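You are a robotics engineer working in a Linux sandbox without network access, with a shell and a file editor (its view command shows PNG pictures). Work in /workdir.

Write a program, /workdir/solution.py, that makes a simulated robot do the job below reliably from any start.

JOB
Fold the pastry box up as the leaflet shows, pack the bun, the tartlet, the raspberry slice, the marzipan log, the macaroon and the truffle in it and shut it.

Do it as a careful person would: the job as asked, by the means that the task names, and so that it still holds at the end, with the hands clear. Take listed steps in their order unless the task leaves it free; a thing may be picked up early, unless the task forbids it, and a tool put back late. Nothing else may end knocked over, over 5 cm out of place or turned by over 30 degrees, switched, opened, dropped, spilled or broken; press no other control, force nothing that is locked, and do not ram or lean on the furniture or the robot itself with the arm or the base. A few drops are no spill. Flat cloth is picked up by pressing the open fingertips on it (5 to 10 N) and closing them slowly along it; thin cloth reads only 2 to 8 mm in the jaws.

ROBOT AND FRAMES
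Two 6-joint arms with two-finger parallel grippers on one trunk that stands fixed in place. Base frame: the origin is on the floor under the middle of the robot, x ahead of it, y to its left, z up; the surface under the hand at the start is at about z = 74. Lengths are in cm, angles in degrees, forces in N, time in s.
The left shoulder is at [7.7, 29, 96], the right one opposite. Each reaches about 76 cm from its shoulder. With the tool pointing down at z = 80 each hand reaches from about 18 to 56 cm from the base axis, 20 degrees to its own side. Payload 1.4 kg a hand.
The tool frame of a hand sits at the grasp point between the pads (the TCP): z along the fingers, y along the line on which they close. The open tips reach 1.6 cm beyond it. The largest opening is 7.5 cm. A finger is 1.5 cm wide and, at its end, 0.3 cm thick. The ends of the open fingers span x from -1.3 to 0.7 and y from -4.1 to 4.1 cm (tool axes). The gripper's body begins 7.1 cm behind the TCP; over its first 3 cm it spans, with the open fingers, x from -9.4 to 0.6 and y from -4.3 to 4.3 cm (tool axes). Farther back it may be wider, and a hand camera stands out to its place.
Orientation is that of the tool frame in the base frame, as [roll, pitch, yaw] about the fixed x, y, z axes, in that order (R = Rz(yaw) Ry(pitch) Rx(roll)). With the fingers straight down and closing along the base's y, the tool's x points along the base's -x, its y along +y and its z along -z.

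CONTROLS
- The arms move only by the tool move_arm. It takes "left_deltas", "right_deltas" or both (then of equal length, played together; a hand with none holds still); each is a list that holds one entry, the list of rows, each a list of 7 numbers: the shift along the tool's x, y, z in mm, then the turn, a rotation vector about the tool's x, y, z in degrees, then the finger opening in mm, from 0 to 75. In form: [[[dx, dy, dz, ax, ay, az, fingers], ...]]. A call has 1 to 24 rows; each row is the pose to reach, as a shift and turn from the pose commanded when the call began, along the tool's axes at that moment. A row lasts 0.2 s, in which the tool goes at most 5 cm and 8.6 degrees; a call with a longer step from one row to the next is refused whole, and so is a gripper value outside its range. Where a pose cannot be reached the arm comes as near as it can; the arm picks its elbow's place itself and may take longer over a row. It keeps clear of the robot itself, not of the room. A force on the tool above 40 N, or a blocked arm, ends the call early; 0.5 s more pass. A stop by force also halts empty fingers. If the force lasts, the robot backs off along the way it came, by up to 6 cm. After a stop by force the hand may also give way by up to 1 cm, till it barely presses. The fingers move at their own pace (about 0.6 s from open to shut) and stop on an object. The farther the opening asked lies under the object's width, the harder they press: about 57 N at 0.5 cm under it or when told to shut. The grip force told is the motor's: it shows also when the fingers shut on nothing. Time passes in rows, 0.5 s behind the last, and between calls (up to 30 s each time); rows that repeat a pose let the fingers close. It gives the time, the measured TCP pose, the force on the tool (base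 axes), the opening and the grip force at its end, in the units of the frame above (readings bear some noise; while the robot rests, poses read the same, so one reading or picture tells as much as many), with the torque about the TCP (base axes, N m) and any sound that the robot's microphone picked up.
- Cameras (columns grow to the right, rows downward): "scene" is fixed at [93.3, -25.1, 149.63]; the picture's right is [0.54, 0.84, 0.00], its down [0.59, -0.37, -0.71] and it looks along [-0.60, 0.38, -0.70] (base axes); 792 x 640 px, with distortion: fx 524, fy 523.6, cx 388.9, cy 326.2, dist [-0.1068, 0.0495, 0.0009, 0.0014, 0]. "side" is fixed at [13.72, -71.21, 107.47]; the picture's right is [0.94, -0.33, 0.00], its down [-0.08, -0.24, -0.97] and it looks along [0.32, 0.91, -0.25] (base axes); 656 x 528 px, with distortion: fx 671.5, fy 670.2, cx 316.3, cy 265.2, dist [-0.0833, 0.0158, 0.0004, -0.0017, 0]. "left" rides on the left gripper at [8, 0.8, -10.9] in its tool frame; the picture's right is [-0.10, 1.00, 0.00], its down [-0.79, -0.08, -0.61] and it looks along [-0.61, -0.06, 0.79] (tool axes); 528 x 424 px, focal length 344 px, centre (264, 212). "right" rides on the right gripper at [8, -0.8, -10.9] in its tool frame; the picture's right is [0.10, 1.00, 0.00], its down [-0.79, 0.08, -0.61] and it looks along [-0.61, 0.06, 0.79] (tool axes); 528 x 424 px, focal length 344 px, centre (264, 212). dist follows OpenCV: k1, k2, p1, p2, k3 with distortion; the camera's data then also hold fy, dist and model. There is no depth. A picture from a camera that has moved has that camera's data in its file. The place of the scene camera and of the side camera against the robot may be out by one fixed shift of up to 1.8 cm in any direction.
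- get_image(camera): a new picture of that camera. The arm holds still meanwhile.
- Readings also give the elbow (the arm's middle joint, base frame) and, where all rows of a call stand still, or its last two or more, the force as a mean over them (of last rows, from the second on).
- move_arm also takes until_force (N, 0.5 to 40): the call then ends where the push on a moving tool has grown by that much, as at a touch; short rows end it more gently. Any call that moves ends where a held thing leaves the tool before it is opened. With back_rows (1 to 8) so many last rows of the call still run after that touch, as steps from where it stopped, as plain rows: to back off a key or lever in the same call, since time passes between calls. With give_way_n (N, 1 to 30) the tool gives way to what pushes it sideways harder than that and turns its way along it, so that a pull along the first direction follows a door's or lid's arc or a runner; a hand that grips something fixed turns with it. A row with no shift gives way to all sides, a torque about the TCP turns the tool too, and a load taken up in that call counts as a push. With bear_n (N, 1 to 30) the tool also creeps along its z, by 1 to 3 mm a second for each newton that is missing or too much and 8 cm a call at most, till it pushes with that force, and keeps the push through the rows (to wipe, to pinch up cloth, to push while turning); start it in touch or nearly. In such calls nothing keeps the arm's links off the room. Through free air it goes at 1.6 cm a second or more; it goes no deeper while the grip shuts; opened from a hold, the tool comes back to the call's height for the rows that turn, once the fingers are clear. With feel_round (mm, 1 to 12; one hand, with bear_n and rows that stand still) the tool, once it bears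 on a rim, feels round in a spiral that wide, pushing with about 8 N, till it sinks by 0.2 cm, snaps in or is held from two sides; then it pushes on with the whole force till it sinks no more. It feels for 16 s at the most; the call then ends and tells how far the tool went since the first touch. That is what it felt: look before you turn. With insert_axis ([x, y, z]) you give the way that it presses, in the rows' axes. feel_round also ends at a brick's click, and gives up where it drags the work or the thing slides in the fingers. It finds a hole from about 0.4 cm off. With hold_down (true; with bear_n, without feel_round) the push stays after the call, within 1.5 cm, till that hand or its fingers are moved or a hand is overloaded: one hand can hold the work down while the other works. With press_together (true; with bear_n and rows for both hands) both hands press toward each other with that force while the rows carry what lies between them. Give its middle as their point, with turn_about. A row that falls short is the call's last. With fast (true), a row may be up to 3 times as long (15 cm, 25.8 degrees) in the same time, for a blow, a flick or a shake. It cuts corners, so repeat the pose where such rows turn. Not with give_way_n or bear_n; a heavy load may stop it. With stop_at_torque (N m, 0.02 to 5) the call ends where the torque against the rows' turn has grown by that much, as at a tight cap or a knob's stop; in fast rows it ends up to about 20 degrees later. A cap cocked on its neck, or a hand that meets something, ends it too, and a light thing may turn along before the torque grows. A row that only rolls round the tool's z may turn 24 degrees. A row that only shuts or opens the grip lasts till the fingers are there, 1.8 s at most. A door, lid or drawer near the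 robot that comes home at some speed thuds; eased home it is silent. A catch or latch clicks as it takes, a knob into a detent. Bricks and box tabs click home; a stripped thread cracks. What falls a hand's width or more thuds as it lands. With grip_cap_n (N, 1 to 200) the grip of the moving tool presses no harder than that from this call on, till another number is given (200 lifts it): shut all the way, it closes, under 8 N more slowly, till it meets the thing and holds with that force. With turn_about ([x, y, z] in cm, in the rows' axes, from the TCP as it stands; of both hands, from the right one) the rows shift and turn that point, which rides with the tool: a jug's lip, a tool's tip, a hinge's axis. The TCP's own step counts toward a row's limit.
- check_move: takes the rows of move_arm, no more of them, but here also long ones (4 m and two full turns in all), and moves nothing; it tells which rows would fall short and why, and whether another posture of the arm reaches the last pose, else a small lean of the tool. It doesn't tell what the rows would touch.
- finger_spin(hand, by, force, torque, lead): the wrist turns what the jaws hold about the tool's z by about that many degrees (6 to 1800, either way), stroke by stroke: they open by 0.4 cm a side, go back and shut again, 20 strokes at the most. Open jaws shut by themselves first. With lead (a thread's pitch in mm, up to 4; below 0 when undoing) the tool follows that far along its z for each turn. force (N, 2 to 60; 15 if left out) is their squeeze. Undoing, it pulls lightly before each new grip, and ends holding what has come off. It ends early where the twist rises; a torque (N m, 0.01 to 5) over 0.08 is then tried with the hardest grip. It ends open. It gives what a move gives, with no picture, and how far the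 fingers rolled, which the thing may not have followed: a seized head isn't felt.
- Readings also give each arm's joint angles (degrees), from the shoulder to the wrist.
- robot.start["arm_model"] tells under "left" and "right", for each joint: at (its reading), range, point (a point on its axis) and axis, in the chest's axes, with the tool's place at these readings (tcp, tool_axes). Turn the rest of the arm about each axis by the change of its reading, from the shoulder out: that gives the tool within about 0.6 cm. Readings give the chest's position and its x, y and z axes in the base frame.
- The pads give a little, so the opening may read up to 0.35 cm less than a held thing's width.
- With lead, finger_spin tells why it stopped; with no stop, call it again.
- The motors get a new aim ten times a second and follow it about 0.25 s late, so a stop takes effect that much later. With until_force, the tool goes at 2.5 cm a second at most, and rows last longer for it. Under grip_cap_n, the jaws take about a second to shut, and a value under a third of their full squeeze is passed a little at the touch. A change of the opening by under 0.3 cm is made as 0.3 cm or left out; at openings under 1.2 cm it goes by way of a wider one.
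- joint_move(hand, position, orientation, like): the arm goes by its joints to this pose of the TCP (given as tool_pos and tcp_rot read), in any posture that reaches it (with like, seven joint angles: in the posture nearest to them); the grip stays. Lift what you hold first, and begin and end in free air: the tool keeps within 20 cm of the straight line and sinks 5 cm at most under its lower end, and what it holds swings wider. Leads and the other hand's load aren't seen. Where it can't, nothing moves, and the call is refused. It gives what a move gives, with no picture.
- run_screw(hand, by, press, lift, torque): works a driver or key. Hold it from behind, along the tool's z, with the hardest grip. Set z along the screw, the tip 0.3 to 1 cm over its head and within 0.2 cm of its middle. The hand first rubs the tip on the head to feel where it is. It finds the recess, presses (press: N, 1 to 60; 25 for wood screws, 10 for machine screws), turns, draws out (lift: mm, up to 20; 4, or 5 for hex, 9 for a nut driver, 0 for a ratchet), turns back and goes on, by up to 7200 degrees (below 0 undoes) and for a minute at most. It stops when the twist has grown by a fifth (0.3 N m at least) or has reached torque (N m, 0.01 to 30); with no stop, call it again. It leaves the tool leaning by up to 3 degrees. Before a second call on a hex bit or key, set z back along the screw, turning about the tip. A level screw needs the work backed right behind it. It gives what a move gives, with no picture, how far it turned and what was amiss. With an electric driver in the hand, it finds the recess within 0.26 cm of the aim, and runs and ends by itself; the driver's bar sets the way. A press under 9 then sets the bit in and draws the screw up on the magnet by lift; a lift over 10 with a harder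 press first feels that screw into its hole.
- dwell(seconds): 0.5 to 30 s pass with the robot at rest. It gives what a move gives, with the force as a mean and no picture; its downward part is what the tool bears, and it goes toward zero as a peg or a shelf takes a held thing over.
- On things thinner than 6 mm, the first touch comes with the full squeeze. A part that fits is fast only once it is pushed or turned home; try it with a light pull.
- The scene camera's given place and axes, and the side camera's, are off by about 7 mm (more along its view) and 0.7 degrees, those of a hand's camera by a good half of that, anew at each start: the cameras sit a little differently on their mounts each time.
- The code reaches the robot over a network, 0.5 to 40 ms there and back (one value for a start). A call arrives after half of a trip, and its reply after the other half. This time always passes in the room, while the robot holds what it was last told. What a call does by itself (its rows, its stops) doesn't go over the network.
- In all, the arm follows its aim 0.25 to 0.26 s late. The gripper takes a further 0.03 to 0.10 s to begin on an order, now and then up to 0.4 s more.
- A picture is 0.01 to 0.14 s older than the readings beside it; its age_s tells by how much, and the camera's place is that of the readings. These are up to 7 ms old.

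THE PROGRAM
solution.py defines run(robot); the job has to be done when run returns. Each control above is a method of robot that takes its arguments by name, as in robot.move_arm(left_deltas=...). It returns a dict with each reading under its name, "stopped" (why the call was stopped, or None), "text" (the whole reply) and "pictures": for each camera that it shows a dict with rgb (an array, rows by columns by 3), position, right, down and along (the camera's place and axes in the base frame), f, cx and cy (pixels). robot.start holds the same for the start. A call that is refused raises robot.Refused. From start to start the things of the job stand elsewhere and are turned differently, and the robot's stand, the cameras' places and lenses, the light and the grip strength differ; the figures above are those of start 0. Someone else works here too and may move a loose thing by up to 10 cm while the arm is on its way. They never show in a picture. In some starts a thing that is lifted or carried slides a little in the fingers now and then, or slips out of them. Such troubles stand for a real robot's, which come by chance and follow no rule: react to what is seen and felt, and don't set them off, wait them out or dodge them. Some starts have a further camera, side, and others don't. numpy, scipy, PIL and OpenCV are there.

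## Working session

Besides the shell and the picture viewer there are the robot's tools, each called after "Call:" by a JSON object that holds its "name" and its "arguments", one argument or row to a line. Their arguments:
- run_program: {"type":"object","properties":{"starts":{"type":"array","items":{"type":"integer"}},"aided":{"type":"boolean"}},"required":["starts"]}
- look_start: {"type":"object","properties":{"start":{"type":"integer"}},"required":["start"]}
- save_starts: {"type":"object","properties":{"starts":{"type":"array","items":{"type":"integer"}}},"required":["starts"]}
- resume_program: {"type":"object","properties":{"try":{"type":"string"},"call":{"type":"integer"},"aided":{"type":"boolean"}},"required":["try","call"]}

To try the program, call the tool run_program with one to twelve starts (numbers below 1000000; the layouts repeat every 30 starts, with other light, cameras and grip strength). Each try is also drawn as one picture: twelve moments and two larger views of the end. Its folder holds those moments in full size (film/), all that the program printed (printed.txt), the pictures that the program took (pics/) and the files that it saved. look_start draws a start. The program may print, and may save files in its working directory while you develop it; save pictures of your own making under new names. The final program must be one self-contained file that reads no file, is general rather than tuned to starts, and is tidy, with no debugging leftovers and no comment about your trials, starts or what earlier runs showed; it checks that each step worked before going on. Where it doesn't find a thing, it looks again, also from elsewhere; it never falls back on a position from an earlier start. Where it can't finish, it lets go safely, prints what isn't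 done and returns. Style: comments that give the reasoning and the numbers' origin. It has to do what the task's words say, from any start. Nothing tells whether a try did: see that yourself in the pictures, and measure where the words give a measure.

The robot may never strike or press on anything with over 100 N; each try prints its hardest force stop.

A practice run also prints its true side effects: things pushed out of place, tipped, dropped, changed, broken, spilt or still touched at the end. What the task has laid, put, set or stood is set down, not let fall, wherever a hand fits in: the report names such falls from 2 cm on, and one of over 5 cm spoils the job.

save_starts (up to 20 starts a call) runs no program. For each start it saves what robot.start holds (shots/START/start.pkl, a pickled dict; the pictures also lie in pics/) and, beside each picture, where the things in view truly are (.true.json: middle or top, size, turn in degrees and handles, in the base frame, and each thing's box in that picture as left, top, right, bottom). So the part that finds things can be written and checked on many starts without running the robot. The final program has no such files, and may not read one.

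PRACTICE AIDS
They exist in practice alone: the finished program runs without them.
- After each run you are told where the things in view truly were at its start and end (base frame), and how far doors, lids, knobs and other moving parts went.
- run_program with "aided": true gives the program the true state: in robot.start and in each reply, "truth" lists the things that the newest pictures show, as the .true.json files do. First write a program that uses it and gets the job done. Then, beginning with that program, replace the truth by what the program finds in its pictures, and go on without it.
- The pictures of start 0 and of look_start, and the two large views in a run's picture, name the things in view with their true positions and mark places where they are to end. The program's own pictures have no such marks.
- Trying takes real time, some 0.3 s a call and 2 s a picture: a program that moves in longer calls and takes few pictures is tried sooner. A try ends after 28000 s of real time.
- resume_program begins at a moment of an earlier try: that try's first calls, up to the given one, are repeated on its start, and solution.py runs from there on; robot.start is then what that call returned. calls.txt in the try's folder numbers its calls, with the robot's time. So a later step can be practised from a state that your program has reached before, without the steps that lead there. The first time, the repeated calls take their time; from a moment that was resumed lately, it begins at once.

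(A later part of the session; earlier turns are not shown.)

```bash
cd /workdir; cat src/00_head.py src/10_arm.py src/20_model.py
```

```text
"""Fold the pastry box, pack six pastries in it and shut it.

Units are cm, degrees, N and N m.  A hand's pose is that of the point midway between the ends of its
fingertips, in the base frame, as corrected by the calibration that the program makes at its start.
"""
import re
from collections import namedtuple
from contextlib import suppress
from functools import partial

import cv2
import numpy as np
from scipy.ndimage import distance_transform_edt
from scipy.sparse import coo_matrix
from scipy.sparse.csgraph import dijkstra
from scipy.spatial.transform import Rotation

TABLE = 74.0                      # the task's figure; the calibration takes up what it is out by
X, Y, UP = np.eye(3)
DOWN = np.diag([-1.0, 1.0, -1.0])  # the tool's axes with the fingers straight down


class Trouble(Exception):
    """A step went wrong in a way that another attempt may mend."""


class GiveUp(Exception):
    """The job can't be finished."""


def unit(v):
    v = np.asarray(v, float)
    return v / np.linalg.norm(v)


def turn(axis, degrees):
    return cv2.Rodrigues(np.radians(degrees) * np.asarray(axis, float))[0]


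def turn_vector(R):
    return Rotation.from_matrix(R).as_rotvec(degrees=True)


def rotations(axis, degrees):
    """Turns about a unit axis, for an array of angles."""
    x, y, z = axis
    K, angle = np.array([[0, -z, y], [z, 0, -x], [-y, x, 0]]), np.radians(degrees)[..., None, None]
    return np.eye(3) + np.sin(angle) * K + (1 - np.cos(angle)) * (K @ K)


def sin(degrees):
    return np.sin(np.radians(degrees))


def cos(degrees):
    return np.cos(np.radians(degrees))


def wrap(degrees):
    return (degrees + 180) % 360 - 180


def grid(*axes):
    """All combinations of the given values, one to a row."""
    return np.stack(np.meshgrid(*axes, indexing="ij"), -1).reshape(-1, len(axes))


def pointing_down(closing):
    """The tool's axes with the fingers straight down, closing along the given level direction."""
    y = unit(closing)
    return np.column_stack([np.cross(y, -UP), y, -UP])


# ---------------------------------------------------------------------------------------- the arms

# Link sizes are those of the robot's arm model.  The arm is a turret, three parallel pitch joints
# and a two-joint wrist; the fingertips lie 4.4 cm off the last joint's axis.
UPPER_ARM, FOREARM, WRIST_DROP = 26.4, np.array([24.5, 0, 6.0]), 7.4
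WRIST_TO_TIP = np.array([4.4, 0, 18.23])
TCP_TO_TIP = np.array([0, 0, 1.6])
STRETCH = 51.3                                         # shoulder to pitch joint, just short of straight
RANGE = np.array([[-140, -88, -88, -178, -88, -118], [140, 118, 85, -4, 88, 118.0]])
PLATFORM = 15, 93                                      # its front edge (x) and its top (z)
STIFFNESS = np.array([80, 80, 80, 10, 10, 10.0])       # N m/rad: joint lag against the force read

# The left hand's camera in the tool frame (from the tips); the right one is its mirror image.
CAMERA_PLACE = np.array([8.01, 0.79, -12.54])
CAMERA_AXES = np.array([[-.0975, .9952, 0], [-.7869, -.077, -.6122], [-.6093, -.0598, .7907]]).T

# What the calibration seeks, and how large each part is apt to be: six joint offsets, a shift of
# the arm's foot, and a shift and a turn of the camera on its mount.
CALIBRATION_SPREAD = np.array([.5, .7, .7, 3, 2, 4, 1.5, 1.5, .8, .4, .4, .4, .4, .4, .4])

# A pose to reach with an opening in cm, and the force that the hand is to exert there, acting at a point.
Step = namedtuple("Step", "tip R opening force at", defaults=(None, None))


def chain(foot, q):
    """Tip pose, joint axes and points on them, for the joint angles q (arrays of them, too)."""
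    turret, *pitches, sway, spin = np.moveaxis(q, -1, 0)
    R = rotations(UP, turret)
    p = foot + R @ (2 * X)
    axes, points = [UP], [foot]
    for angle, link in zip(pitches, (UPPER_ARM * UP, FOREARM, -WRIST_DROP * UP)):
        axes.append(R[..., 1])
        points.append(p)
        R = R @ rotations(Y, angle)
        p = p + R @ link
    axes.append(R[..., 0])
    R = R @ rotations(X, sway)
    axes.append(R[..., 2])
    R = R @ rotations(UP, spin) @ DOWN
    return p + R @ WRIST_TO_TIP, R, axes, points + [p, p]


def solve_chain(foot, tip, R):
    """Joint angles for tip poses (arrays of them, too) and the stretch that they ask of the arm."""
    w = tip - R @ WRIST_TO_TIP - foot
    turret = np.degrees(np.arctan2(w[..., 1], w[..., 0]))
    M = rotations(UP, -turret) @ R @ DOWN
    pitch = np.degrees(np.arctan2(M[..., 0, 2], M[..., 2, 2]))
    sway = np.degrees(np.arcsin(np.clip(-M[..., 1, 2], -1, 1)))
    spin = np.degrees(np.arctan2(M[..., 1, 0], M[..., 1, 1]))
    out = np.hypot(w[..., 0], w[..., 1]) - 2 + WRIST_DROP * sin(pitch)
    up = w[..., 2] + WRIST_DROP * cos(pitch)
    stretch, fore = np.hypot(out, up), np.linalg.norm(FOREARM)
    bend = np.arccos(np.clip((stretch ** 2 - UPPER_ARM ** 2 - fore ** 2) / (2 * UPPER_ARM * fore), -1, 1))
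    shoulder = np.degrees(np.arctan2(out, up) - np.arctan2(fore * np.sin(bend), UPPER_ARM + fore * np.cos(bend)))
    elbow = np.degrees(bend - np.arctan2(FOREARM[0], FOREARM[2]))
    return np.stack([turret, shoulder, elbow, pitch - shoulder - elbow, sway, spin], -1), stretch


class Arm:
    """One arm: its readings, its calibration and the pose that it was last told."""

    def __init__(self, side, start):
        self.side = side
        sign = 1 if side == "left" else -1
        self.foot = np.array([6, 30 * sign, 95.99])
        self.camera_place = CAMERA_PLACE * [1, sign, 1]
        self.camera_axes = CAMERA_AXES * np.outer([1, sign, 1], [sign, 1, 1])
        self.calibration = np.zeros(15)
        self.read(start)
        self.aim, self.sure = self.read_pose, True        # the last command, and whether it is known exactly
        self.aim_opening = min(self.opening, 7.5)

    def read(self, reply):
        get = lambda name: reply[f"{self.side}_{name}"]
        R = Rotation.from_euler("xyz", get("tcp_rot"), degrees=True).as_matrix()
        self.read_pose = np.array(get("tool_pos")), R
        self.joints = solve_chain(self.foot, self.read_pose[0] + R @ TCP_TO_TIP, R)[0]
        self.opening, self.grip, self.force = get("opening"), get("grasp_force"), np.array(get("force"))
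        self.posture = get("joint angles")

    def pose(self, joints=None, calibration=None):
        c = self.calibration if calibration is None else calibration
        return chain(self.foot + c[6:9], (self.joints if joints is None else joints) + c[:6])[:2]

    def camera(self, joints=None, calibration=None):
        c = self.calibration if calibration is None else calibration
        tip, R = self.pose(joints, c)
        return tip + R @ (self.camera_place + c[9:12]), R @ turn(c[12:], 1) @ self.camera_axes

    def parts(self):
        """Corners of convex bodies that cover the arm: two fingers (wedges), the hand, the links."""
        tip, R, _, joints = chain(self.foot + self.calibration[6:9], self.joints + self.calibration[:6])
        finger = np.array([(.7, 0, 0), (-.6, 0, 0), (.7, .3, 0), (-.6, .3, 0), (.7, 0, -8.6), (.7, 2.8, -8.6),
                           (.7, 2.8, -6.9), (-9.4, 0, -6.9), (-9.4, 2.8, -6.9)]) + self.opening / 2 * Y
        hand = [finger, finger * [1, -1, 1], grid((-9.4, 1), (-5, 5), (-18, -8.6)), grid((0, 10), (-3, 3), (-16, -10))]
        link = grid(*[(-3.5, 3.5)] * 3)
        return [tip + part @ R.T for part in hand] + [np.r_[a + link, b + link] for a, b in zip(joints[1:4], joints[2:5])]

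    def joints_for(self, tip, R):
        q, stretch = solve_chain(self.foot + self.calibration[6:9], tip, R)
        return q - self.calibration[:6], stretch

    def margin(self, tip, R):
        """How far poses lie within the arm's range, in degrees (1 cm of stretch or of room counts as 4)."""
        q, stretch = self.joints_for(tip, R)
        low, high = self.limits()
        return np.minimum(4 * np.minimum(STRETCH - stretch, self.room(q)), np.minimum(q - low, high - q).min(-1))

    def room(self, q):
        """The room that the controller, going by the readings, has left between the hand and the platform
        under the shoulders.  The balls are those that match the answers of check_move."""
        tip, R, _, joints = chain(self.foot, q)
        balls = [(joints[3], 7), (joints[4], 7), (tip + R @ self.camera_place, 5)] + [(tip + R @ [-4.4, y, -10], 6) for y in (4, -4)]
        return np.min([np.minimum(np.hypot(np.maximum(p[..., 0] - PLATFORM[0], 0), np.maximum(p[..., 2] - PLATFORM[1], 0)),
                                  np.linalg.norm((p - self.foot)[..., :2], axis=-1) - 5) - radius for p, radius in balls], 0)

    def limits(self):
        """The stops hold for the true angles, and the controller minds them in the read ones."""
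        return RANGE[0] - np.minimum(self.calibration[:6], 0), RANGE[1] - np.maximum(self.calibration[:6], 0)

    def strain(self, step):
        """How far a step's force puts the command from the hand.  At about 1 the arm counts as blocked."""
        (p, R), (p0, R0) = self.command(step), self.command(step._replace(force=None))
        return max(np.linalg.norm(p - p0) / 15, np.linalg.norm(turn_vector(R @ R0.T)) / 28)

    def nearest_joints(self, tip, R, shifts=(0,)):
        """Joint angles within range for a pose, if need be leaning otherwise or shifted outward.  High up, a hand
        that leans inward has to come more upright, and so has one that leans outward near the platform."""
        if self.margin(tip, R) < 1:
            out, changes = unit((tip - self.foot) * [1, 1, 0]), grid(shifts, range(-30, 46, 2))
            tips, turns = tip + changes[:, :1] * out, Rotation.from_rotvec(changes[:, 1:] * np.cross(out, UP), degrees=True).as_matrix() @ R
            best = (np.minimum(self.margin(tips, turns), 2) - abs(changes) @ [0.15, 0.05]).argmax()
            tip, R = tips[best], turns[best]
        low, high = self.limits()
        return np.clip(self.joints_for(tip, R)[0], low + 1, high - 1)

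    def command(self, step):
        """The TCP pose to ask for.  The joints are springs, so a force is had by aiming each joint
        beyond its place by the torque that the force needs there."""
        q = self.joints_for(step.tip, step.R)[0] if step.force is not None and step.force.any() else self.nearest_joints(step.tip, step.R)
        if step.force is not None:
            _, _, axes, points = chain(self.foot + self.calibration[6:9], q + self.calibration[:6])
            at = step.tip if step.at is None else step.at
            torque = np.cross(axes, at - np.array(points)) @ step.force / 100
            q = q + np.degrees(torque / STIFFNESS)
        return self.tcp_pose(q)

    def tcp_pose(self, q):
        tip, R = chain(self.foot, np.clip(q, RANGE[0] + 0.5, RANGE[1] - 0.5))[:2]
        return tip - R @ TCP_TO_TIP, R

    def rows(self, commands, pace):
        """Commands (place, axes, opening) cut into rows; a pace of 1 is just under the limit of 5 cm and
        8.6 degrees a row.  Bringing the rows within the joints' range may make them longer again."""
        def cut(commands, pace):
            p0, R0 = self.aim
            for p, R, opening in commands:
                change = turn_vector(R0.T @ R)
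                count = int(max(np.linalg.norm(p - p0) / 4.7, np.linalg.norm(change) / 8.2) / pace) + 1
                yield from ((p0 + (p - p0) * share, R0 @ turn(change, share), opening) for share in np.arange(1, count + 1) / count)
                p0, R0 = p, R

        in_range = lambda p, R: self.tcp_pose(solve_chain(self.foot, p + R @ TCP_TO_TIP, R)[0])
        return list(cut([(*in_range(p, R), opening) for p, R, opening in cut(commands, pace)], 1.03))

    def deltas(self, rows):
        p0, R0 = self.aim
        return [[*map(float, 10 * R0.T @ (p - p0)), *map(float, turn_vector(R0.T @ R)), float(np.clip(10 * opening, 0, 75))]
                for p, R, opening in rows]


class Body:
    """Both arms, and the calls that move them."""

    def __init__(self, robot):
        self.robot = robot
        self.left, self.right = Arm("left", robot.start), Arm("right", robot.start)
        self.heard = ""

    def take(self, reply):
        self.left.read(reply)
        self.right.read(reply)
        self.heard += reply["text"]
        return reply

    def stopped(self, moving, before):
        """A stop sets both arms' commands to where the hands were at that moment."""
        for arm in (self.left, self.right):
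            arm.aim, arm.sure = arm.read_pose if arm is moving else before[arm], False

    def move(self, arm, steps, pace=0.7, carrying=False, along=(), **options):
        """Runs one arm through the steps, and the other one through a few `along` with it.  A stop or a
        pose out of reach is Trouble.  The robot also stops when card merely slides between the fingers;
        that counts only while `carrying`."""
        other = self.right if arm is self.left else self.left
        plans = {a: a.rows([(*a.command(step), step.opening) for step in todo], pace) for a, todo in ((arm, steps), (other, along)) if todo}
        kept = plans[other][-1][:2] if along else other.aim
        for _ in range(8):
            while plans[arm]:
                count, before = min(len(plans[arm]), 24), {a: a.read_pose for a in (arm, other)}
                parts = {a: (rows + rows[-1:] * count)[:count] for a, rows in plans.items()}
                try:
                    reply = self.take(self.robot.move_arm(**{a.side + "_deltas": [a.deltas(rows)] for a, rows in parts.items()}, **options))
                except self.robot.Refused as refusal:
                    raise Trouble(refusal)
                for a, rows in parts.items():
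                    a.aim, a.aim_opening = rows[-1][:2], rows[-1][2]
                if reply["stopped"]:
                    break
                if "out of reach" in reply["text"]:
                    arm.aim, arm.sure = arm.read_pose, False
                    raise Trouble(f"the {arm.side} hand fell short of a pose")
                plans = {arm: plans[arm][24:]}
            else:
                return
            self.stopped(arm, before)
            slipped = re.search(r"in row (\d+).*left the tool", reply["stopped"])
            if carrying or not slipped:
                break
            again = other.rows([(*kept, other.aim_opening)], 1)
            rest = plans[arm][int(slipped[1]) - 1:]
            plans = {arm: arm.rows(rest + rest[-1:] * (len(again) - len(rest)), 1), other: again}
        raise Trouble(reply["stopped"])

    def anchor(self, arm):
        """Moves are counted from the last command, which a stop leaves known to half a centimetre only.
        A joint move names its pose outright, and so makes it exact again.  Only in free air."""
        place, R = arm.aim
        try:
            reply = self.take(self.robot.joint_move(hand=arm.side, position=place.tolist(), like=arm.posture,
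                                                    orientation=Rotation.from_matrix(R).as_euler("xyz", degrees=True).tolist()))
            arm.sure = not reply["stopped"]
        except self.robot.Refused:
            arm.aim = arm.read_pose

    def settle(self, arm, step):
        """Friction leaves the wrist joints up to 2 degrees short.  Aiming as far beyond brings them
        home, and the same friction then keeps them there."""
        goal = arm.joints_for(step.tip, step.R)[0]
        if np.linalg.norm(arm.pose()[0] - step.tip) > 0.25 or abs(goal - arm.joints).max() > 1:
            beyond = Step(*arm.pose(goal + np.clip(goal - arm.joints, -3, 3)), step.opening)
            self.move(arm, [beyond] * 3 + [step])

    def wait(self, seconds):
        before = {arm: arm.read_pose for arm in (self.left, self.right)}
        reply = self.take(self.robot.dwell(seconds=seconds))
        if reply["stopped"]:
            self.stopped(None, before)
            raise Trouble(reply["stopped"])

    def travel(self, arm, goal, height, **options):
        """To a pose by way of a safe height over the table.  The wrist joints go straight to their
        new angles, so that the last one unwinds the way that it can."""
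        over = lambda tip, R: arm.nearest_joints(np.r_[tip[:2], max(tip[2], TABLE + height)], R, range(0, 12, 2))
        q0, q1 = over(*arm.pose()), over(goal.tip, goal.R)
        count = int(max(np.abs(q1 - q0).max() / 5.5, np.linalg.norm(goal.tip - arm.pose()[0]) / 3.5)) + 1
        steps = [Step(*arm.pose(q0), arm.aim_opening)]
        if not arm.sure:
            self.move(arm, steps)
            self.anchor(arm)
        steps += [Step(*arm.pose(over(*arm.pose(q))), goal.opening) for q in np.linspace(q0, q1, count + 1)[1:]]
        self.move(arm, steps + [goal], pace=1, **options)


# ----------------------------------------------------------------------------------------- the box

# The blank as measured in the hand cameras' pictures.  Its frame lies in the middle of the base,
# halfway through the 0.3 cm card, with y toward the lid.
HALF_CARD = 0.15
Panel = namedtuple("Panel", "parent crease outward outline")


def mirrored(points):
    return [(-x, y) for x, y in points[::-1]]


def symmetric(*points):
    return list(points) + mirrored(points)


PANELS = {
    "base": Panel(None, (0, 0), (0, 1), symmetric((9.15, -8.15), (9.15, 8.15))),
    "front wall": Panel("base", (0, -8.15), (0, -1), symmetric((9.27, -12.96), (9.27, -8.15))),
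    "wall top": Panel("front wall", (0, -12.96), (0, -1), symmetric((8.85, -13.64), (8.85, -12.96))),
    "inner wall": Panel("wall top", (0, -13.64), (0, -1), symmetric((8.6, -18.33), (8.85, -13.64))),
    "back wall": Panel("base", (0, 8.15), (0, 1), symmetric((9.15, 8.15), (9.15, 12.95))),
    "lid": Panel("back wall", (0, 12.95), (0, 1), symmetric((8.67, 12.95), (8.67, 28.3))),
    "lid flap": Panel("lid", (0, 28.3), (0, 1), symmetric((8.15, 28.3), (7.07, 32.27))),
}
for _name, _sign, _flip in (("right", 1, list), ("left", -1, mirrored)):
    PANELS[_name + " side"] = Panel("base", (9.15 * _sign, 0), (_sign, 0), _flip(
        [(9.15, -7.82), (13.95, -7.82), (13.95, 7.82), (9.15, 7.82)]))
    PANELS[_name + " front ear"] = Panel(_name + " side", (11.6 * _sign, -7.82), (0, -1), _flip(
        [(9.45, -7.82), (9.45, -13.82), (12.8, -13.82), (13.77, -11.8), (13.77, -7.82)]))
    PANELS[_name + " back ear"] = Panel(_name + " side", (11.6 * _sign, 7.82), (0, 1), _flip(
        [(13.77, 7.82), (13.77, 11.3), (12.8, 13.32), (9.45, 13.32), (9.45, 7.82)]))
    PANELS[_name + " lid wing"] = Panel("lid", (8.67 * _sign, 21.9), (_sign, 0), _flip(
        [(8.67, 13.6), (9.5, 13.75), (10.4, 14.5), (11.65, 15.95), (12.63, 17.9), (12.63, 25.95), (8.67, 27.65)]))
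NAMES = list(PANELS)
CUT, CREASE, RIM, SLOT = range(4)      # the rim's two creases lie too close to be told apart while flat


def crease_of(name):
    """A point on a panel's crease, the direction into the panel and the axis that folds it up."""
    point, outward = (np.array([*v, 0.0]) for v in PANELS[name][1:3])
    return point, outward, np.cross(outward, UP)


def carried_by(names):
    """These panels and all that hang on them."""
    carried = set(names)
    for name in NAMES:
        if PANELS[name].parent in carried:
            carried.add(name)
    return carried


def placements(angles):
    """Each panel's turn and shift from where it lies in the flat blank."""
    placed = {"base": (np.eye(3), np.zeros(3))}
    for name in NAMES[1:]:
        point, _, axis = crease_of(name)
        R, (parent_R, parent_t) = turn(axis, angles[name]), placed[PANELS[name].parent]
        placed[name] = parent_R @ R, parent_t + parent_R @ (point - R @ point)
    return tuple(np.array([placed[name][k] for name in NAMES]) for k in (0, 1))


def make_marks(spacing=0.6):
    """Points along all that shows as a line: cut edges, creases and the two slots."""
    def on_crease(name, q):
        point, outward, axis = (v[:2] for v in crease_of(name))
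        along = np.array(PANELS[name].outline) @ axis
        return abs((q - point) @ outward) < 1e-6 and along.min() <= q @ axis <= along.max()

    lines = [(0, SLOT, (x - 1.6, -7.53), (x + 1.6, -7.53)) for x in (-5, 5)]
    for index, (name, panel) in enumerate(PANELS.items()):
        for a, b in zip(panel.outline, panel.outline[1:] + panel.outline[:1]):
            middle = np.add(a, b) / 2
            if panel.parent and on_crease(name, middle):
                lines.append((index, RIM if name in ("wall top", "inner wall") else CREASE, a, b))
            elif not any(PANELS[other].parent == name and on_crease(other, middle) for other in NAMES):
                lines.append((index, CUT, a, b))
    rows = []
    for index, kind, a, b in lines:
        a, b = np.array([*a, 0.0]), np.array([*b, 0.0])
        count = int(np.linalg.norm(b - a) / spacing)
        rows += [[index, kind, *(a + (b - a) * (k + 0.5) / count), *unit(b - a)] for k in range(count)]
    rows = np.array(rows)
    return rows[:, 0].astype(int), rows[:, 1].astype(int), rows[:, 2:5], rows[:, 5:8]


def half_planes(outline):
    corners = np.array(outline)
    sides = np.roll(corners, -1, 0) - corners
    normals = np.c_[sides[:, 1], -sides[:, 0]] / np.linalg.norm(sides, axis=1)[:, None]
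    return normals, (normals * corners).sum(1)


MARK_PANEL, MARK_KIND, MARK_POINT, MARK_ALONG = make_marks()
BOUNDS = [half_planes(panel.outline) for panel in PANELS.values()]


def ray_hits(eye, points, turns, shifts):
    """At what share of the way from the eye to each point each panel is met (inf where it isn't)."""
    shares = np.full((len(NAMES), len(points)), np.inf)
    for index, (normals, limits) in enumerate(BOUNDS):
        start, ways = (eye - shifts[index]) @ turns[index], (points - eye) @ turns[index]
        share = -start[2] / np.where(abs(ways[:, 2]) < 1e-9, 1e-9, ways[:, 2])
        inside = ((start[:2] + share[:, None] * ways[:, :2]) @ normals.T - limits).max(1) < 0.05
        shares[index] = np.where(inside & (share > 0), share, np.inf)
    return shares


class Box:
    """Where the box is believed to be (x, y, yaw) and how far each crease is folded."""

    def __init__(self, place, angles=None):
        self.place = np.array(place, float)
        self.angles = dict(angles or dict.fromkeys(NAMES, 0.0))

    def copy(self):
        return Box(self.place, self.angles)

    @property
    def R(self):
        return turn(UP, self.place[2])

    @property
    def origin(self):
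        return np.array([*self.place[:2], TABLE + HALF_CARD])

    def point(self, local):
        return self.origin + np.asarray(local, float) @ self.R.T

    def holds(self, points, half=(9.15, 8.15)):
        """Whether points lie over the base."""
        return (abs((points - self.origin) @ self.R)[..., :2] < half).all(-1)

    def step(self, step):
        """A step given in the box's frame, in the base frame."""
        turned = lambda v: None if v is None else self.R @ v
        return Step(self.point(step.tip), self.R @ step.R, step.opening, turned(step.force),
                    None if step.at is None else self.point(step.at))

    def marks(self, points=MARK_POINT, panels=MARK_PANEL):
        """Points of the flat blank, where the folds have taken them (in the box's frame)."""
        turns, shifts = placements(self.angles)
        return np.einsum("nij,nj->ni", turns[panels], points) + shifts[panels]
```

```bash
cd /workdir; cat src/30_vision.py src/40_calibrate.py src/45_ground.py src/50_plan.py
```

```text
# ---------------------------------------------------------------------------------- seeing the box

OUTLINE, FAINT, BUSY = range(3)      # how a mark shows: card against table, a crease, card on card
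BLURS = 7, 5, 3.5, 2.5, 2, 1.5, 1.5  # how far, in pixels, a mark feels for its line in each round of a fit
FAR_BLURS = (20, 20, 14, 14, 10, 10) + BLURS
Marks = namedtuple("Marks", "points panels normals looks scale")
# A fit holds the first camera with what is known of its pose, the standard errors of the place and
# the loose creases, the marks found and sought on each panel, and the share found of all sought.
Fit = namedtuple("Fit", "box eye axes information doubt found support count")


def sample(image, pixels):
    pixels = pixels.astype(np.float32)
    return cv2.remap(image, pixels[..., 0], pixels[..., 1], cv2.INTER_LINEAR, borderValue=0)


class View:
    """A picture with its camera, and the maps that things are found by."""

    def __init__(self, picture, arm=None, others=(), mount=None):
        """`arm` carries the camera, `others` may be in its way, and `mount` is a fixed camera's true pose."""
        self.picture, self.rgb = picture, picture["rgb"]
        if arm:
            (self.eye, self.axes), self.joints, self.tip = arm.camera(), arm.joints, arm.pose()[0]
        else:
            u, _, vt = np.linalg.svd(np.array([picture[k] for k in ("right", "down", "along")], float).T)
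            self.eye, self.axes = mount or (np.array(picture["position"], float), u @ vt)    # the given axes are rounded
        self.free = self.clear_of_arms(arm, others)
        image = self.rgb.astype(np.float32) + 4
        smooth = cv2.GaussianBlur(image, (0, 0), 0.9)
        # The cameras deepen dark colours, each by its own amount; adding some grey evens that out.
        red, green, blue = np.moveaxis(np.log(smooth + 26), -1, 0)
        self.colours = np.dstack([(red + green + blue) / 3, red - green, green - blue])
        # log(red / blue) ignores light and shade; card stands about 0.27 above the table in it.
        self.tan = np.log(smooth[..., 0] / smooth[..., 2])
        self.light = np.log(cv2.GaussianBlur(image.mean(2), (0, 0), 0.6))
        # The flutes in a cut edge show as dark dashes, which make the picture busy there.
        slopes = cv2.Sobel(self.light, -1, 1, 0) ** 2 + cv2.Sobel(self.light, -1, 0, 1) ** 2
        self.busy = np.sqrt(cv2.GaussianBlur(slopes, (0, 0), 1.3)) / 8

    def clear_of_arms(self, rider, others):
        """1 where no part of the robot is in the way.  A hand's body fills the last quarter of its own picture."""
        mask = np.zeros(self.rgb.shape[:2], np.uint8)
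        parts = [part for arm in others for part in arm.parts()] + [grid((0, PLATFORM[0]), (-42, 42), (88, PLATFORM[1]))]
        if rider:
            mask[int(0.77 * len(mask)):] = 1
            parts += rider.parts()[:2]
        for part in parts:
            part = part[(part - self.eye) @ self.axes[:, 2] > 2]
            if len(part) > 2:
                cv2.fillConvexPoly(mask, cv2.convexHull(np.int32(self.project(part))), 1)
        return 1 - cv2.dilate(mask, np.ones((17, 17), np.uint8)).astype(np.float32)

    def pixels(self, Q):
        """Pixels of points given in the camera's own axes."""
        depth, p = np.maximum(Q[..., 2], 1e-3), self.picture
        x, y = Q[..., 0] / depth, Q[..., 1] / depth
        if "dist" in p:
            k1, k2, p1, p2, k3 = p["dist"]
            r2 = np.minimum(x * x + y * y, 1.3)           # the polynomial holds only within the picture
            gain = 1 + r2 * (k1 + r2 * (k2 + r2 * k3))
            x, y = x * gain + 2 * p1 * x * y + p2 * (r2 + 2 * x * x), y * gain + p1 * (r2 + 2 * y * y) + 2 * p2 * x * y
        return np.stack([p["f"] * x + p["cx"] - 0.5, p.get("fy", p["f"]) * y + p["cy"] - 0.5], -1)

    def project(self, points):
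        return self.pixels((points - self.eye) @ self.axes)


def flat_marks(box):
    return np.array([abs(box.angles[name]) < 12 for name in NAMES])[MARK_PANEL]


def outline_of(box, eye):
    """The marks, the way off each across the line of sight, and whether the mark is part of the outline:
    an edge or a folded crease, beside which a ray meets no panel (all in the box's frame)."""
    turns, shifts = placements(box.angles)
    P, along = box.marks(), np.einsum("nij,nj->ni", turns[MARK_PANEL], MARK_ALONG)
    beside = np.cross(along, P - eye)
    beside *= (np.sign((beside * np.cross(along, turns[MARK_PANEL, :, 2])).sum(1)) / np.linalg.norm(beside, axis=1))[:, None]
    return P, beside, np.isinf(ray_hits(eye, P + 0.6 * beside, turns, shifts).min(0)) & ((MARK_KIND == CUT) | ~flat_marks(box))


def visible_marks(view, box, eye, axes, left_out=()):
    """The box's marks that this camera sees, and what each should look like from there."""
    eye, axes = (eye - box.origin) @ box.R, box.R.T @ axes
    turns, shifts = placements(box.angles)
    P, _, alone = outline_of(box, eye)
    along, normal = np.einsum("nij,nj->ni", turns[MARK_PANEL], MARK_ALONG), turns[MARK_PANEL, :, 2]
    project = lambda points: view.pixels((points - eye) @ axes)
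    uv, distance = project(P), np.linalg.norm(P - eye, axis=1)
    scale = view.picture["f"] / distance                                   # pixels to the cm
    run = project(P + 0.1 * along) - uv
    length = np.linalg.norm(run, axis=1) + 1e-9
    normals = np.c_[run[:, 1], -run[:, 0]] / length[:, None]
    across = ((project(P + 0.1 * np.cross(along, normal)) - uv) * normals).sum(1)
    normals *= np.where(across < 0, -1, 1)[:, None]
    facing = np.sign(((eye - P) * normal).sum(1))

    hits = ray_hits(eye, P + normal * (facing * HALF_CARD)[:, None], turns, shifts)
    hits[MARK_PANEL, np.arange(len(P))] = np.inf
    seen = (hits.min(0) > 1 - 0.45 / distance) & (length > 0.03 * scale) & (sample(view.free, uv[None])[0] > 0.9)
    flat_crease = (MARK_KIND == CREASE) & flat_marks(box) & (facing > 0) & (abs(across) > 0.04 * scale)
    seen &= alone | np.isin(MARK_KIND, (CUT, SLOT)) | flat_crease
    seen &= ~np.isin(MARK_PANEL, left_out)

    looks = np.where(alone, OUTLINE, np.where(MARK_KIND == CREASE, FAINT, BUSY))
    outer_face = np.sign(((project(P + 0.1 * normal) - uv) * normals).sum(1))
    lift = HALF_CARD * np.where(looks == OUTLINE, outer_face, np.where(MARK_KIND == CUT, 0, facing))
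    return Marks(*(a[seen] for a in (MARK_POINT + np.outer(lift, UP), MARK_PANEL, normals, looks, scale)))


def line_evidence(view, uv, marks, reach):
    """How much each pixel within reach along each mark's normal looks like that mark, 0 to 1."""
    pad = 9
    offsets = np.arange(-reach - pad, reach + pad + 1)
    line = uv[:, None] + offsets[None, :, None] * marks.normals[:, None]
    sideways = (0.12 * marks.scale[:, None] * np.c_[-marks.normals[:, 1], marks.normals[:, 0]])[:, None]
    strip = lambda image: sum(sample(image, line + k * sideways) for k in range(-2, 3)) / 5
    at = lambda a, k: a[:, pad + k:a.shape[1] - pad + k]

    tan, busy, light = strip(view.tan), strip(view.busy), cv2.blur(strip(view.light), (3, 1))
    step = (at(tan, -2) + at(tan, -1) / 2 - at(tan, 1) / 2 - at(tan, 2)) / 1.5
    # The shadow under a raised flap is browner than the card.  It fades out slowly, which is no edge,
    # and against it the true edge shows as a drop in light.
    step -= np.maximum(np.minimum(at(tan, -7) - at(tan, -3), at(tan, 3) - at(tan, 7)), 0)
    step = np.maximum(step, (at(light, -3) - at(light, 0) - 0.25) * 0.3)
    width = np.clip(np.round(0.4 * marks.scale), 2, 7).astype(int)[:, None]      # half a crease's width
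    columns = np.arange(pad, len(offsets) - pad)[None]
    dip = np.minimum(*(np.take_along_axis(light, columns + s * width, 1) for s in (1, -1))) - at(light, 0)
    dashes = at(busy, 0) - np.minimum(at(busy, -5), at(busy, 5)) / 2
    # Each is scaled by about half of what a true line gives; a dip over 0.2 is a slot, not a crease.
    strength = np.choose(marks.looks[:, None], [step / 0.15, np.where(dip < 0.2, dip / 0.06, 0), dashes / 0.045])
    strength = (np.maximum(strength, 0) ** 2).astype(np.float32)
    peak = cv2.dilate(strength, np.ones((1, 7), np.uint8))
    free = cv2.erode(strip(view.free), np.ones((1, 7), np.uint8))
    return strength ** 2 / ((1 + peak) * (peak + 1e-6)) * (at(free, 0) > 0.95)


def nearest_line(evidence, blur):
    """The offset of the line within about `blur` pixels of each mark, and the trust in it."""
    offsets = np.arange(evidence.shape[1]) - evidence.shape[1] // 2
    weights = evidence * np.exp(-0.5 * (offsets / blur) ** 2)
    total = weights.sum(1)
    return (weights * offsets).sum(1) / (total + 1e-9), total / (total + 0.35 + 0.02 * blur)


def fit_box(views, box, loose=(), unknown=(), play=(0.12, 0.3), blurs=BLURS, roam=2.0):
    """Draws the box's marks onto the lines in the pictures.  It varies the box's place (by about
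    `roam` cm), the loose creases and, by `play` (cm, degrees), each camera.  What hangs on an unknown
    crease is left out."""
    own = 3 + len(loose)
    spread = np.r_[[roam, roam, 3 * roam], [4 if name in ("wall top", "inner wall") else 15 for name in loose], np.tile(np.repeat(play, 3), len(views))]
    left_out = [NAMES.index(name) for name in carried_by(unknown)]

    def varied(x, k):
        other = Box(box.place + x[:3], box.angles)
        other.angles.update({name: box.angles[name] + change for name, change in zip(loose, x[3:])})
        view, (shift, tilt) = views[k], x[own + 6 * k:][:6].reshape(2, 3)
        pivot, R = view.eye + 16 * view.axes[:, 2], turn(tilt, 1)             # about the fingertips
        return other, pivot + shift + R @ (view.eye - pivot), R @ view.axes

    def pixels(x, k, marks):
        other, eye, axes = varied(x, k)
        return views[k].pixels((other.point(other.marks(marks.points, marks.panels)) - eye) @ axes)

    x = np.zeros(len(spread))
    for blur in blurs:
        information, pull, found = np.zeros((len(x), len(x))), np.zeros(len(x)), np.zeros((len(NAMES), 2))
        for k, view in enumerate(views):
            marks = visible_marks(view, *varied(x, k), left_out)
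            if not len(marks.points):
                continue
            uv, J = pixels(x, k, marks), np.zeros((len(marks.points), len(x)))
            offsets, trust = nearest_line(line_evidence(view, uv, marks, int(3 * blur) + 1), blur)
            for i in (*range(own), *range(own + 6 * k, own + 6 * k + 6)):
                J[:, i] = ((pixels(x + 0.01 * np.eye(len(x))[i], k, marks) - uv) * marks.normals).sum(1) / 0.01
            weights = trust * np.array([1, 0.5, 0.4])[marks.looks] / (2 * blur ** 2)
            information, pull = information + J.T @ (J * weights[:, None]), pull + J.T @ (weights * offsets)
            np.add.at(found, marks.panels, np.c_[trust > 0.4, np.ones(len(trust))])
        x = x + np.linalg.solve(information + np.diag(spread ** -2), pull - x / spread ** 2)
    doubt = np.sqrt(np.diag(np.linalg.inv(information + np.diag(spread ** -2))))[:own]
    hit, count = found.sum(0)
    return Fit(*varied(x, 0), information[own:own + 6, own:own + 6], doubt, found, hit / max(count, 20), count)


def score_box(views, box, unknown, blur):
    """Marks that find their line count for a guess, and those that don't against it."""
    score = 0.0
    for view in views:
        marks = visible_marks(view, box, view.eye, view.axes, [NAMES.index(name) for name in carried_by(unknown)])
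        if len(marks.points):
            uv = view.project(box.point(box.marks(marks.points, marks.panels)))
            trust = nearest_line(line_evidence(view, uv, marks, int(3 * blur)), blur)[1]
            score += ((trust - 0.35) * np.array([1, 0.4, 0.7])[marks.looks]).sum()
    return score


def search_box(view, box, span, swing, pitch, keep=3, unknown=()):
    """The likeliest places within span (cm) and swing (degrees), on a grid of that pitch: those where
    card colour lies inside the box's outline and table colour outside it."""
    eye = (view.eye - box.origin) @ box.R if swing < 90 else 100 * UP
    P, beside, alone = outline_of(box, eye)
    chosen = alone & ~np.isin(MARK_PANEL, [NAMES.index(name) for name in carried_by(unknown)])
    chosen = np.flatnonzero(chosen)[::max(1, int(1.5 * pitch))]
    if not len(chosen):
        return [box.place]
    P, out = P[chosen], beside[chosen] * 0.9 * pitch
    shifts = grid(*[np.arange(-span, span + 0.01, pitch)] * 2, [0.0]).astype(np.float32)
    yaws, scores = box.place[2] + np.arange(-swing, swing + 0.01, 3 * pitch), []
    for yaw in yaws:
        inner, outer = (view.project((box.origin + (P + s * out) @ turn(UP, yaw).T).astype(np.float32) + shifts[:, None])
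                        for s in (-1, 1))
        step = sample(view.tan, inner) - sample(view.tan, outer)
        shade = sample(view.light, inner) - sample(view.light, outer)
        like = np.exp(-((step - 0.28) / 0.14) ** 2) * (shade > -0.9) * (shade < 0.25)
        scores.append(((like - 0.25) * sample(view.free, inner) * sample(view.free, outer)).sum(1))
    scores, places = np.array(scores), []
    for _ in range(keep):
        i, k = np.unravel_index(scores.argmax(), scores.shape)
        places.append([*(box.place[:2] + shifts[k, :2]), yaws[i]])
        scores[np.ix_(abs(wrap(yaws - yaws[i])) < 8 * pitch, abs(shifts - shifts[k]).max(1) < 2.5 * pitch)] = -np.inf
    return places


def merit(fit):
    return fit.count * (fit.support - 0.45)


def find_box(views, box, span, swing, pitch, unknown=(), **options):
    """The best fit from the likeliest places in each picture."""
    places = [place for view in views for place in search_box(view, box, span, swing, pitch, 4 - min(len(views), 2), unknown)]
    return max((fit_box(views, Box(place, box.angles), unknown=unknown, **options) for place in places), key=merit)


def best_guess(views, box, guesses, unknown):
    """The box with those crease angles that the pictures bear out best.  The three likeliest of the
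    guesses, if they are unlike each other, are refined before they are compared."""
    names = [name for name in guesses[0] if all(name in guess for guess in guesses)]
    boxes = sorted((Box(box.place, {**box.angles, **guess}) for guess in guesses), key=lambda guess: -score_box(views, guess, unknown, 3))
    likely = []
    for guess in boxes:
        if len(likely) < 3 and all(abs(guess.marks() - other.marks()).max() > 0.9 for other in likely):
            likely.append(guess)
    refined = [fit_box(views, guess, names, unknown, (0.01, 0.01), (4, 3, 2), 0.1).box for guess in likely]
    return max(refined, key=lambda guess: score_box(views, guess, unknown, 2))


def make_out(views, box, guesses):
    """Fits the box's place, and for each list of guesses the angles of the creases that all of them name."""
    groups = [[name for name in group[0] if all(name in guess for guess in group)] for group in guesses]
    creases = sum(groups, [])
    fit = fit_box(views, box, unknown=creases)
    if fit.support < 0.65:
        fit = max(fit, find_box(views, box, 6, 18, 0.7, creases), key=merit)
    box = fit.box
    if fit.support < 0.5:
        return fit
    for k, group in enumerate(guesses):
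        box = best_guess(views, box, group, sum(groups[k + 1:], []))
    return fit_box(views, box, creases, blurs=(4, 3, 2, 1.5, 1.5), roam=0.5)


# ------------------------------------------------------------------------------------- calibration

# The joints read up to 5 degrees off, which puts the fingertips 2 cm out.  The flat blank is a good
# target: each picture of it tells where the camera truly was, and a few postures tell the offsets.
REPEAT = np.repeat([0.07, 0.2], 3)      # cm and degrees that the joints' play leaves unexplained


def solve_calibration(arm, sights, place, doubt):
    """The calibration and the blank's place (known within `doubt`) that best explain the sights,
    each of which is a view and its fit.  Also gives each sight's misfit in standard deviations."""
    spread = np.r_[CALIBRATION_SPREAD, doubt]
    weights = [np.linalg.cholesky(np.linalg.inv(np.linalg.inv(fit.information + 1e-3 * np.eye(6))
                                                + np.diag(REPEAT ** 2))).T for _, fit in sights]

    def misfits(x):
        box, rows = Box(place + x[15:]), []
        for (view, fit), weight in zip(sights, weights):
            eye, axes = arm.camera(view.joints, x[:15])
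            R = fit.box.R @ box.R.T
            eye, axes = fit.box.origin + R @ (eye - box.origin), R @ axes
            shift = eye - fit.eye + 16 * (axes - fit.axes)[:, 2]
            rows.append(weight @ np.r_[shift, turn_vector(axes @ fit.axes.T)])
        return np.array(rows)

    x, trust = np.r_[arm.calibration, 0, 0, 0], np.ones(len(sights))
    for round_ in range(6):
        r = misfits(x)
        if round_ > 1:                                    # a picture that was misread loses its say
            trust = 1 / (1 + (r ** 2).mean(1) / 6)
        J = np.array([((misfits(x + 0.01 * e) - r) * trust[:, None]).ravel() / 0.01 for e in np.eye(18)]).T
        x -= np.linalg.solve(J.T @ J + np.diag(spread ** -2.0), J.T @ (r * trust[:, None]).ravel() + x / spread ** 2)
    return x[:15], place + x[15:], np.sqrt((misfits(x) ** 2).mean(1))


def sight_of_box(view, box):
    """Where the camera stood over the box.  Before the calibration the box may show up to 5 cm from
    where it is expected, which is more than a fit feels its way over."""
    options = dict(play=(1.2, 3), roam=0.01, blurs=FAR_BLURS)
    fit = fit_box([view], box, **options)
    return fit if fit.support > 0.75 else max(fit, find_box([view], box, 5.6, 8.4, 0.7, **options), key=merit)


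def calibrate_from(arm, views, box, doubt):
    """Each round reads the pictures anew from where the last one put the camera, so one that is read right
    leads to the others.  Gives the box as they show it, or None if they don't agree."""
    seen, misfits = box.copy(), np.zeros(0)
    for _ in range(4):
        sights = [(view, sight_of_box(view, seen)) for view in views]
        sights = [(view, fit) for view, fit in sights if fit.support > 0.7 and fit.count > 60]
        if not sights:
            break
        arm.calibration, seen.place, misfits = solve_calibration(arm, sights, box.place, doubt)
        for view in views:
            view.eye, view.axes = arm.camera(view.joints)
    if (misfits < 2.5).sum() >= max(6, len(misfits) - 1):
        return seen
    arm.calibration = np.zeros(15)


def sighting(arm, target, azimuth, lean, distance, tilt=0):
    """The pose whose camera looks that way at the target, and has it in the clear upper part of its
    picture (26 degrees off the fingers)."""
    R = turn(UP, azimuth) @ turn(X, tilt) @ turn(Y, -lean) @ DOWN
    return Step(target - R @ (distance * np.array([-sin(26), 0, cos(26)]) + arm.camera_place), R, 0)


def in_picture(points):
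    """Whether points, given in a hand camera's axes, show in its picture, clear of the hand and its shut fingers."""
    u, v = (points[:, :2] / points[:, 2:]).T
    return (abs(u) < 0.72) & (v > -0.57) & (v < 0.3) & (abs(u) > 0.55 * v + 0.14)


def calibration_steps(arm, box, count=9):
    """Poses that look at the box and are as unlike in their joint angles as may be, in a short round."""
    steps = [sighting(arm, box.point(-3 * Y), *choice)
             for choice in grid(np.arange(0, 360, 15), (-24, -12, 0, 12), (27, 32), (-28, -14, 0, 14, 28))]
    steps = [step for step in steps if arm.margin(step.tip, step.R) > 6 and hand_points(arm, step)[:, 2].min() > TABLE + 9.5]
    if len(steps) < count:
        return []
    q = np.array([arm.joints_for(step.tip, step.R)[0] for step in steps]) * [1, 1, 1, 1, 1.5, 0.5]
    chosen = [np.linalg.norm(q - q.mean(0), axis=1).argmin()]
    while len(chosen) < count:
        chosen.append(np.linalg.norm(q[:, None] - q[chosen], axis=2).min(1).argmax())
    return [steps[k] for k in sorted(chosen, key=lambda k: q[k, 5])]


# ---------------------------------------------------------------------------------- the free table

class Ground:
    """Where the table is bare, from pictures of the scene camera with the arms in different places."""
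    CELL = 0.5
    XS, YS = np.arange(5, 90, CELL), np.arange(-45, 80, CELL)

    def __init__(self, views, box):
        cells = grid(self.XS, self.YS, [TABLE]).reshape(len(self.XS), len(self.YS), 3)
        under = ray_hits(1e4 * UP, (cells.reshape(-1, 3) - box.origin) @ box.R, *placements(box.angles))
        off_blank = self.distance(np.isfinite(under.min(0)).reshape(cells.shape[:2]))
        seen, bare, dark = np.any([self.classify(view, cells, off_blank) for view in views], 0)
        blank = off_blank < 1.3
        # The near edge runs across the robot's front, and the blank lies on the table.
        firm = self.shape(bare | blank & seen, cv2.MORPH_OPEN, 1.5)[:, (self.YS > 0) & (self.YS < 55)]
        firsts = [self.XS[column.argmax()] for column in firm.T if column.any()]
        self.edge = min(np.percentile(firsts, 20), box.point(box.marks())[:, 0].min() + 5)

        # A hidden cell is taken to be like the nearest one seen.  Slivers of table colour are no room,
        # and specks such as knots in the wood are no obstacles.
        nearest = tuple(distance_transform_edt(~seen, return_distances=False, return_indices=True))
        free = self.shape(bare[nearest] | blank, cv2.MORPH_OPEN, 1.5)
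        labels = cv2.connectedComponents(np.uint8(free), connectivity=4)[1]
        free = self.shape(labels == labels.flat[off_blank.argmin()], cv2.MORPH_CLOSE, 1)
        # The board is the one broad dark patch.  A hand may pass over it, but not over what else there is.
        # The box may overhang the near edge, where all but the board is the floor or the robot itself.
        board = (dark & ~bare)[nearest] & ~free & (self.XS > self.edge + 2)[:, None]
        by_board = self.distance(self.shape(self.shape(board, cv2.MORPH_CLOSE, 3), cv2.MORPH_OPEN, 6)) < 5
        free |= (self.XS < self.edge + 14)[:, None] & ~by_board
        self.room = [self.distance(~clear) - self.distance(clear) for clear in (free, free | by_board)]

    def distance(self, mask):
        return distance_transform_edt(~mask) * self.CELL

    def shape(self, mask, how, radius):
        disc = cv2.getStructuringElement(cv2.MORPH_ELLIPSE, (int(2 * radius / self.CELL) + 1,) * 2)
        return cv2.morphologyEx(np.uint8(mask), how, disc) > 0

    def classify(self, view, cells, off_blank):
        """The cells seen, those bare, and those of dark wood.  The table's colour drifts with the glare,
        so it is learnt round the blank and followed outward."""
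        uv = view.project(cells)
        seen = sample(view.free, uv) > 0.9
        colour = np.stack([sample(view.tan, uv), sample(cv2.blur(view.light, (3, 3)), uv)], -1)
        expected = np.median(colour[seen & (off_blank > 1.3) & (off_blank < 4)], 0)
        spread = lambda a: cv2.GaussianBlur(a, (0, 0), 7 / self.CELL).reshape(a.shape)
        for reach in (4, 7, 10, 14, 18, 24, 30, 40):
            tan, light = np.moveaxis(colour - expected, -1, 0)
            # The leaflet is 0.15 bluer than the table; shade makes the table a little redder as well as darker.
            bare = seen & (abs(tan + 0.15 * light) < 0.055) & (light > -0.4) & (light < 0.2)
            trusted = np.float32(bare & (off_blank > 1.3) & (off_blank < reach))[..., None]
            expected = (spread(colour * trusted) + 1e-3 * expected) / (spread(trusted) + 1e-3)
        return seen, bare, seen & (tan > 0.08) & (light < -0.45)

    def room_for(self, places, points):
        """How near, at each place of the box, these points of its frame come to an obstacle (below 0
        inside one).  The pastries on their board are 3 cm high, and the leaflet leans back."""
        room = np.full(len(places), np.inf)
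        c, s = cos(places[:, 2]), sin(places[:, 2])
        for x, y, z in points:
            i = np.clip((places[:, 0] + c * x - s * y - self.XS[0]) / self.CELL + 0.5, 0, len(self.XS) - 1).astype(int)
            k = np.clip((places[:, 1] + s * x + c * y - self.YS[0]) / self.CELL + 0.5, 0, len(self.YS) - 1).astype(int)
            room = np.minimum(room, self.room[int(z > 3.3)][i, k] + 0.2 * max(z, 0))
        return room


# -------------------------------------------------------------------------- a place for each step

# No one place of the box suits every fold, and the table has little room to spare.  So each step
# names its needs: for a hand, the poses (in the box's frame) of each way in which it could be done.
Need = namedtuple("Need", "arm ways")
COMFORT = np.array([6.0, 1.5, 2.0])     # to spare: degrees in the joints, cm to obstacles, cm to the table's edge
HOME = np.array([37, 22, 0])            # the place that suits most steps; staying near it saves moves


def margins(arm, step, places):
    turns = rotations(UP, places[:, 2])
    return arm.margin(np.c_[places[:, :2], np.full(len(places), TABLE)] + turns @ step.tip, turns @ step.R)


def hand_points(arm, step):
    """The hand's outermost points: fingertips, finger roots and plates, camera."""
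    half = step.opening / 2
    points = [(x, sign * (half + y), z) for x, y, z in ((0, 0.3, 0), (0, 1.4, -3.5), (0, 2.8, -8), (-9.4, 2.8, -7)) for sign in (1, -1)]
    return step.tip + np.array(points + [arm.camera_place + 2.5 * X]) @ step.R.T


def box_comfort(ground, box, places):
    room = ground.room_for(places, box.marks()[MARK_KIND == CUT][::4])
    return room / COMFORT[1], (places[:, 0] - 7 - ground.edge) / COMFORT[2]


def comfort(ground, box, places, needs):
    """How well each place suits the needs (1 is well, 0 is barely), and the best way for each need."""
    total, chosen = np.minimum(np.minimum(*box_comfort(ground, box, places)), 1.8), []
    for arm, ways in needs:
        scores = []
        for steps in ways.values():
            score = np.where(total > -1.5, 3.0, -2)
            for step in steps:
                live = np.flatnonzero(score > -1.5)
                parts = [score[live], margins(arm, step, places[live]) / COMFORT[0],
                         ground.room_for(places[live], hand_points(arm, step)) / COMFORT[1] + 0.5]
                if step.force is not None and step.force[2] < -5:     # a press needs the table under it
                    parts.append((places[live, 0] + (rotations(UP, places[live, 2]) @ step.at)[:, 0] - ground.edge) / COMFORT[2])
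                score[live] = np.min(parts, 0)
            scores.append(score)
        # Ways are listed best first; a later one has to be clearly easier.
        preferred = np.argmax(np.minimum(scores, 1) - 0.02 * np.arange(len(ways))[:, None], 0)
        total = np.minimum(total, np.max(scores, 0))
        chosen.append([list(ways)[k] for k in preferred])
    return total, chosen


def plan_slide(ground, box, arm, grips, needs):
    """The place that suits the needs best, and the grip and the path that take the box there."""
    axes = [np.arange(box.place[k] - (box.place[k] - low) // 1, high) for k, low, high in ((0, 22, 56), (1, 0, 46))]
    axes.append(box.place[2] + np.arange(-129, 130, 3))
    places = grid(*axes)
    index = np.arange(len(places)).reshape([len(axis) for axis in axes])
    start = np.abs(places - box.place).sum(1).argmin()
    room, support = box_comfort(ground, box, places)
    toll = 1 + 10 * np.clip(1.5 - room, 0, 10) ** 2 + 4 * np.clip(-2 - support, 0, 10) ** 2
    a, b = (np.concatenate([np.moveaxis(index, k, 0)[part].ravel() for k in range(3)]) for part in (slice(-1), slice(1, None)))

    routes = []
    for step in grips:
        dear = toll + 10 * np.clip(4 - margins(arm, step, places), 0, 30) ** 2
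        graph = coo_matrix(((dear[a] + dear[b]) / 2, (a, b)), shape=(len(places),) * 2)
        routes.append((*dijkstra(graph, directed=False, indices=start, return_predecessors=True), dear))
    costs = np.array([cost + dear[start] for cost, _, dear in routes])
    goals = np.flatnonzero((room > -0.5) & (support > -0.5) & (costs.min(0) < costs.min() + 6000))
    if not len(goals):
        return -np.inf, None, None
    worth = comfort(ground, box, places[goals], needs)[0]
    best = np.argmax(np.minimum(worth, 1.1) - 0.1 * np.log1p(costs.min(0)[goals] / 30) - costs.min(0)[goals] / 1000 - np.linalg.norm((places[goals] - HOME) / [40, 40, 100], axis=1))
    choice = costs[:, goals[best]].argmin()
    path = [goals[best]]
    while path[-1] != start:
        path.append(routes[choice][1][path[-1]])
    # A running mean takes the stairs out of the grid's path.
    path = places[path[::-1]]
    padded = np.pad(path, ((2, 4), (0, 0)), "edge")
    return worth[best], choice, np.mean([padded[k:k + len(path) + 2] for k in range(5)], 0)
```

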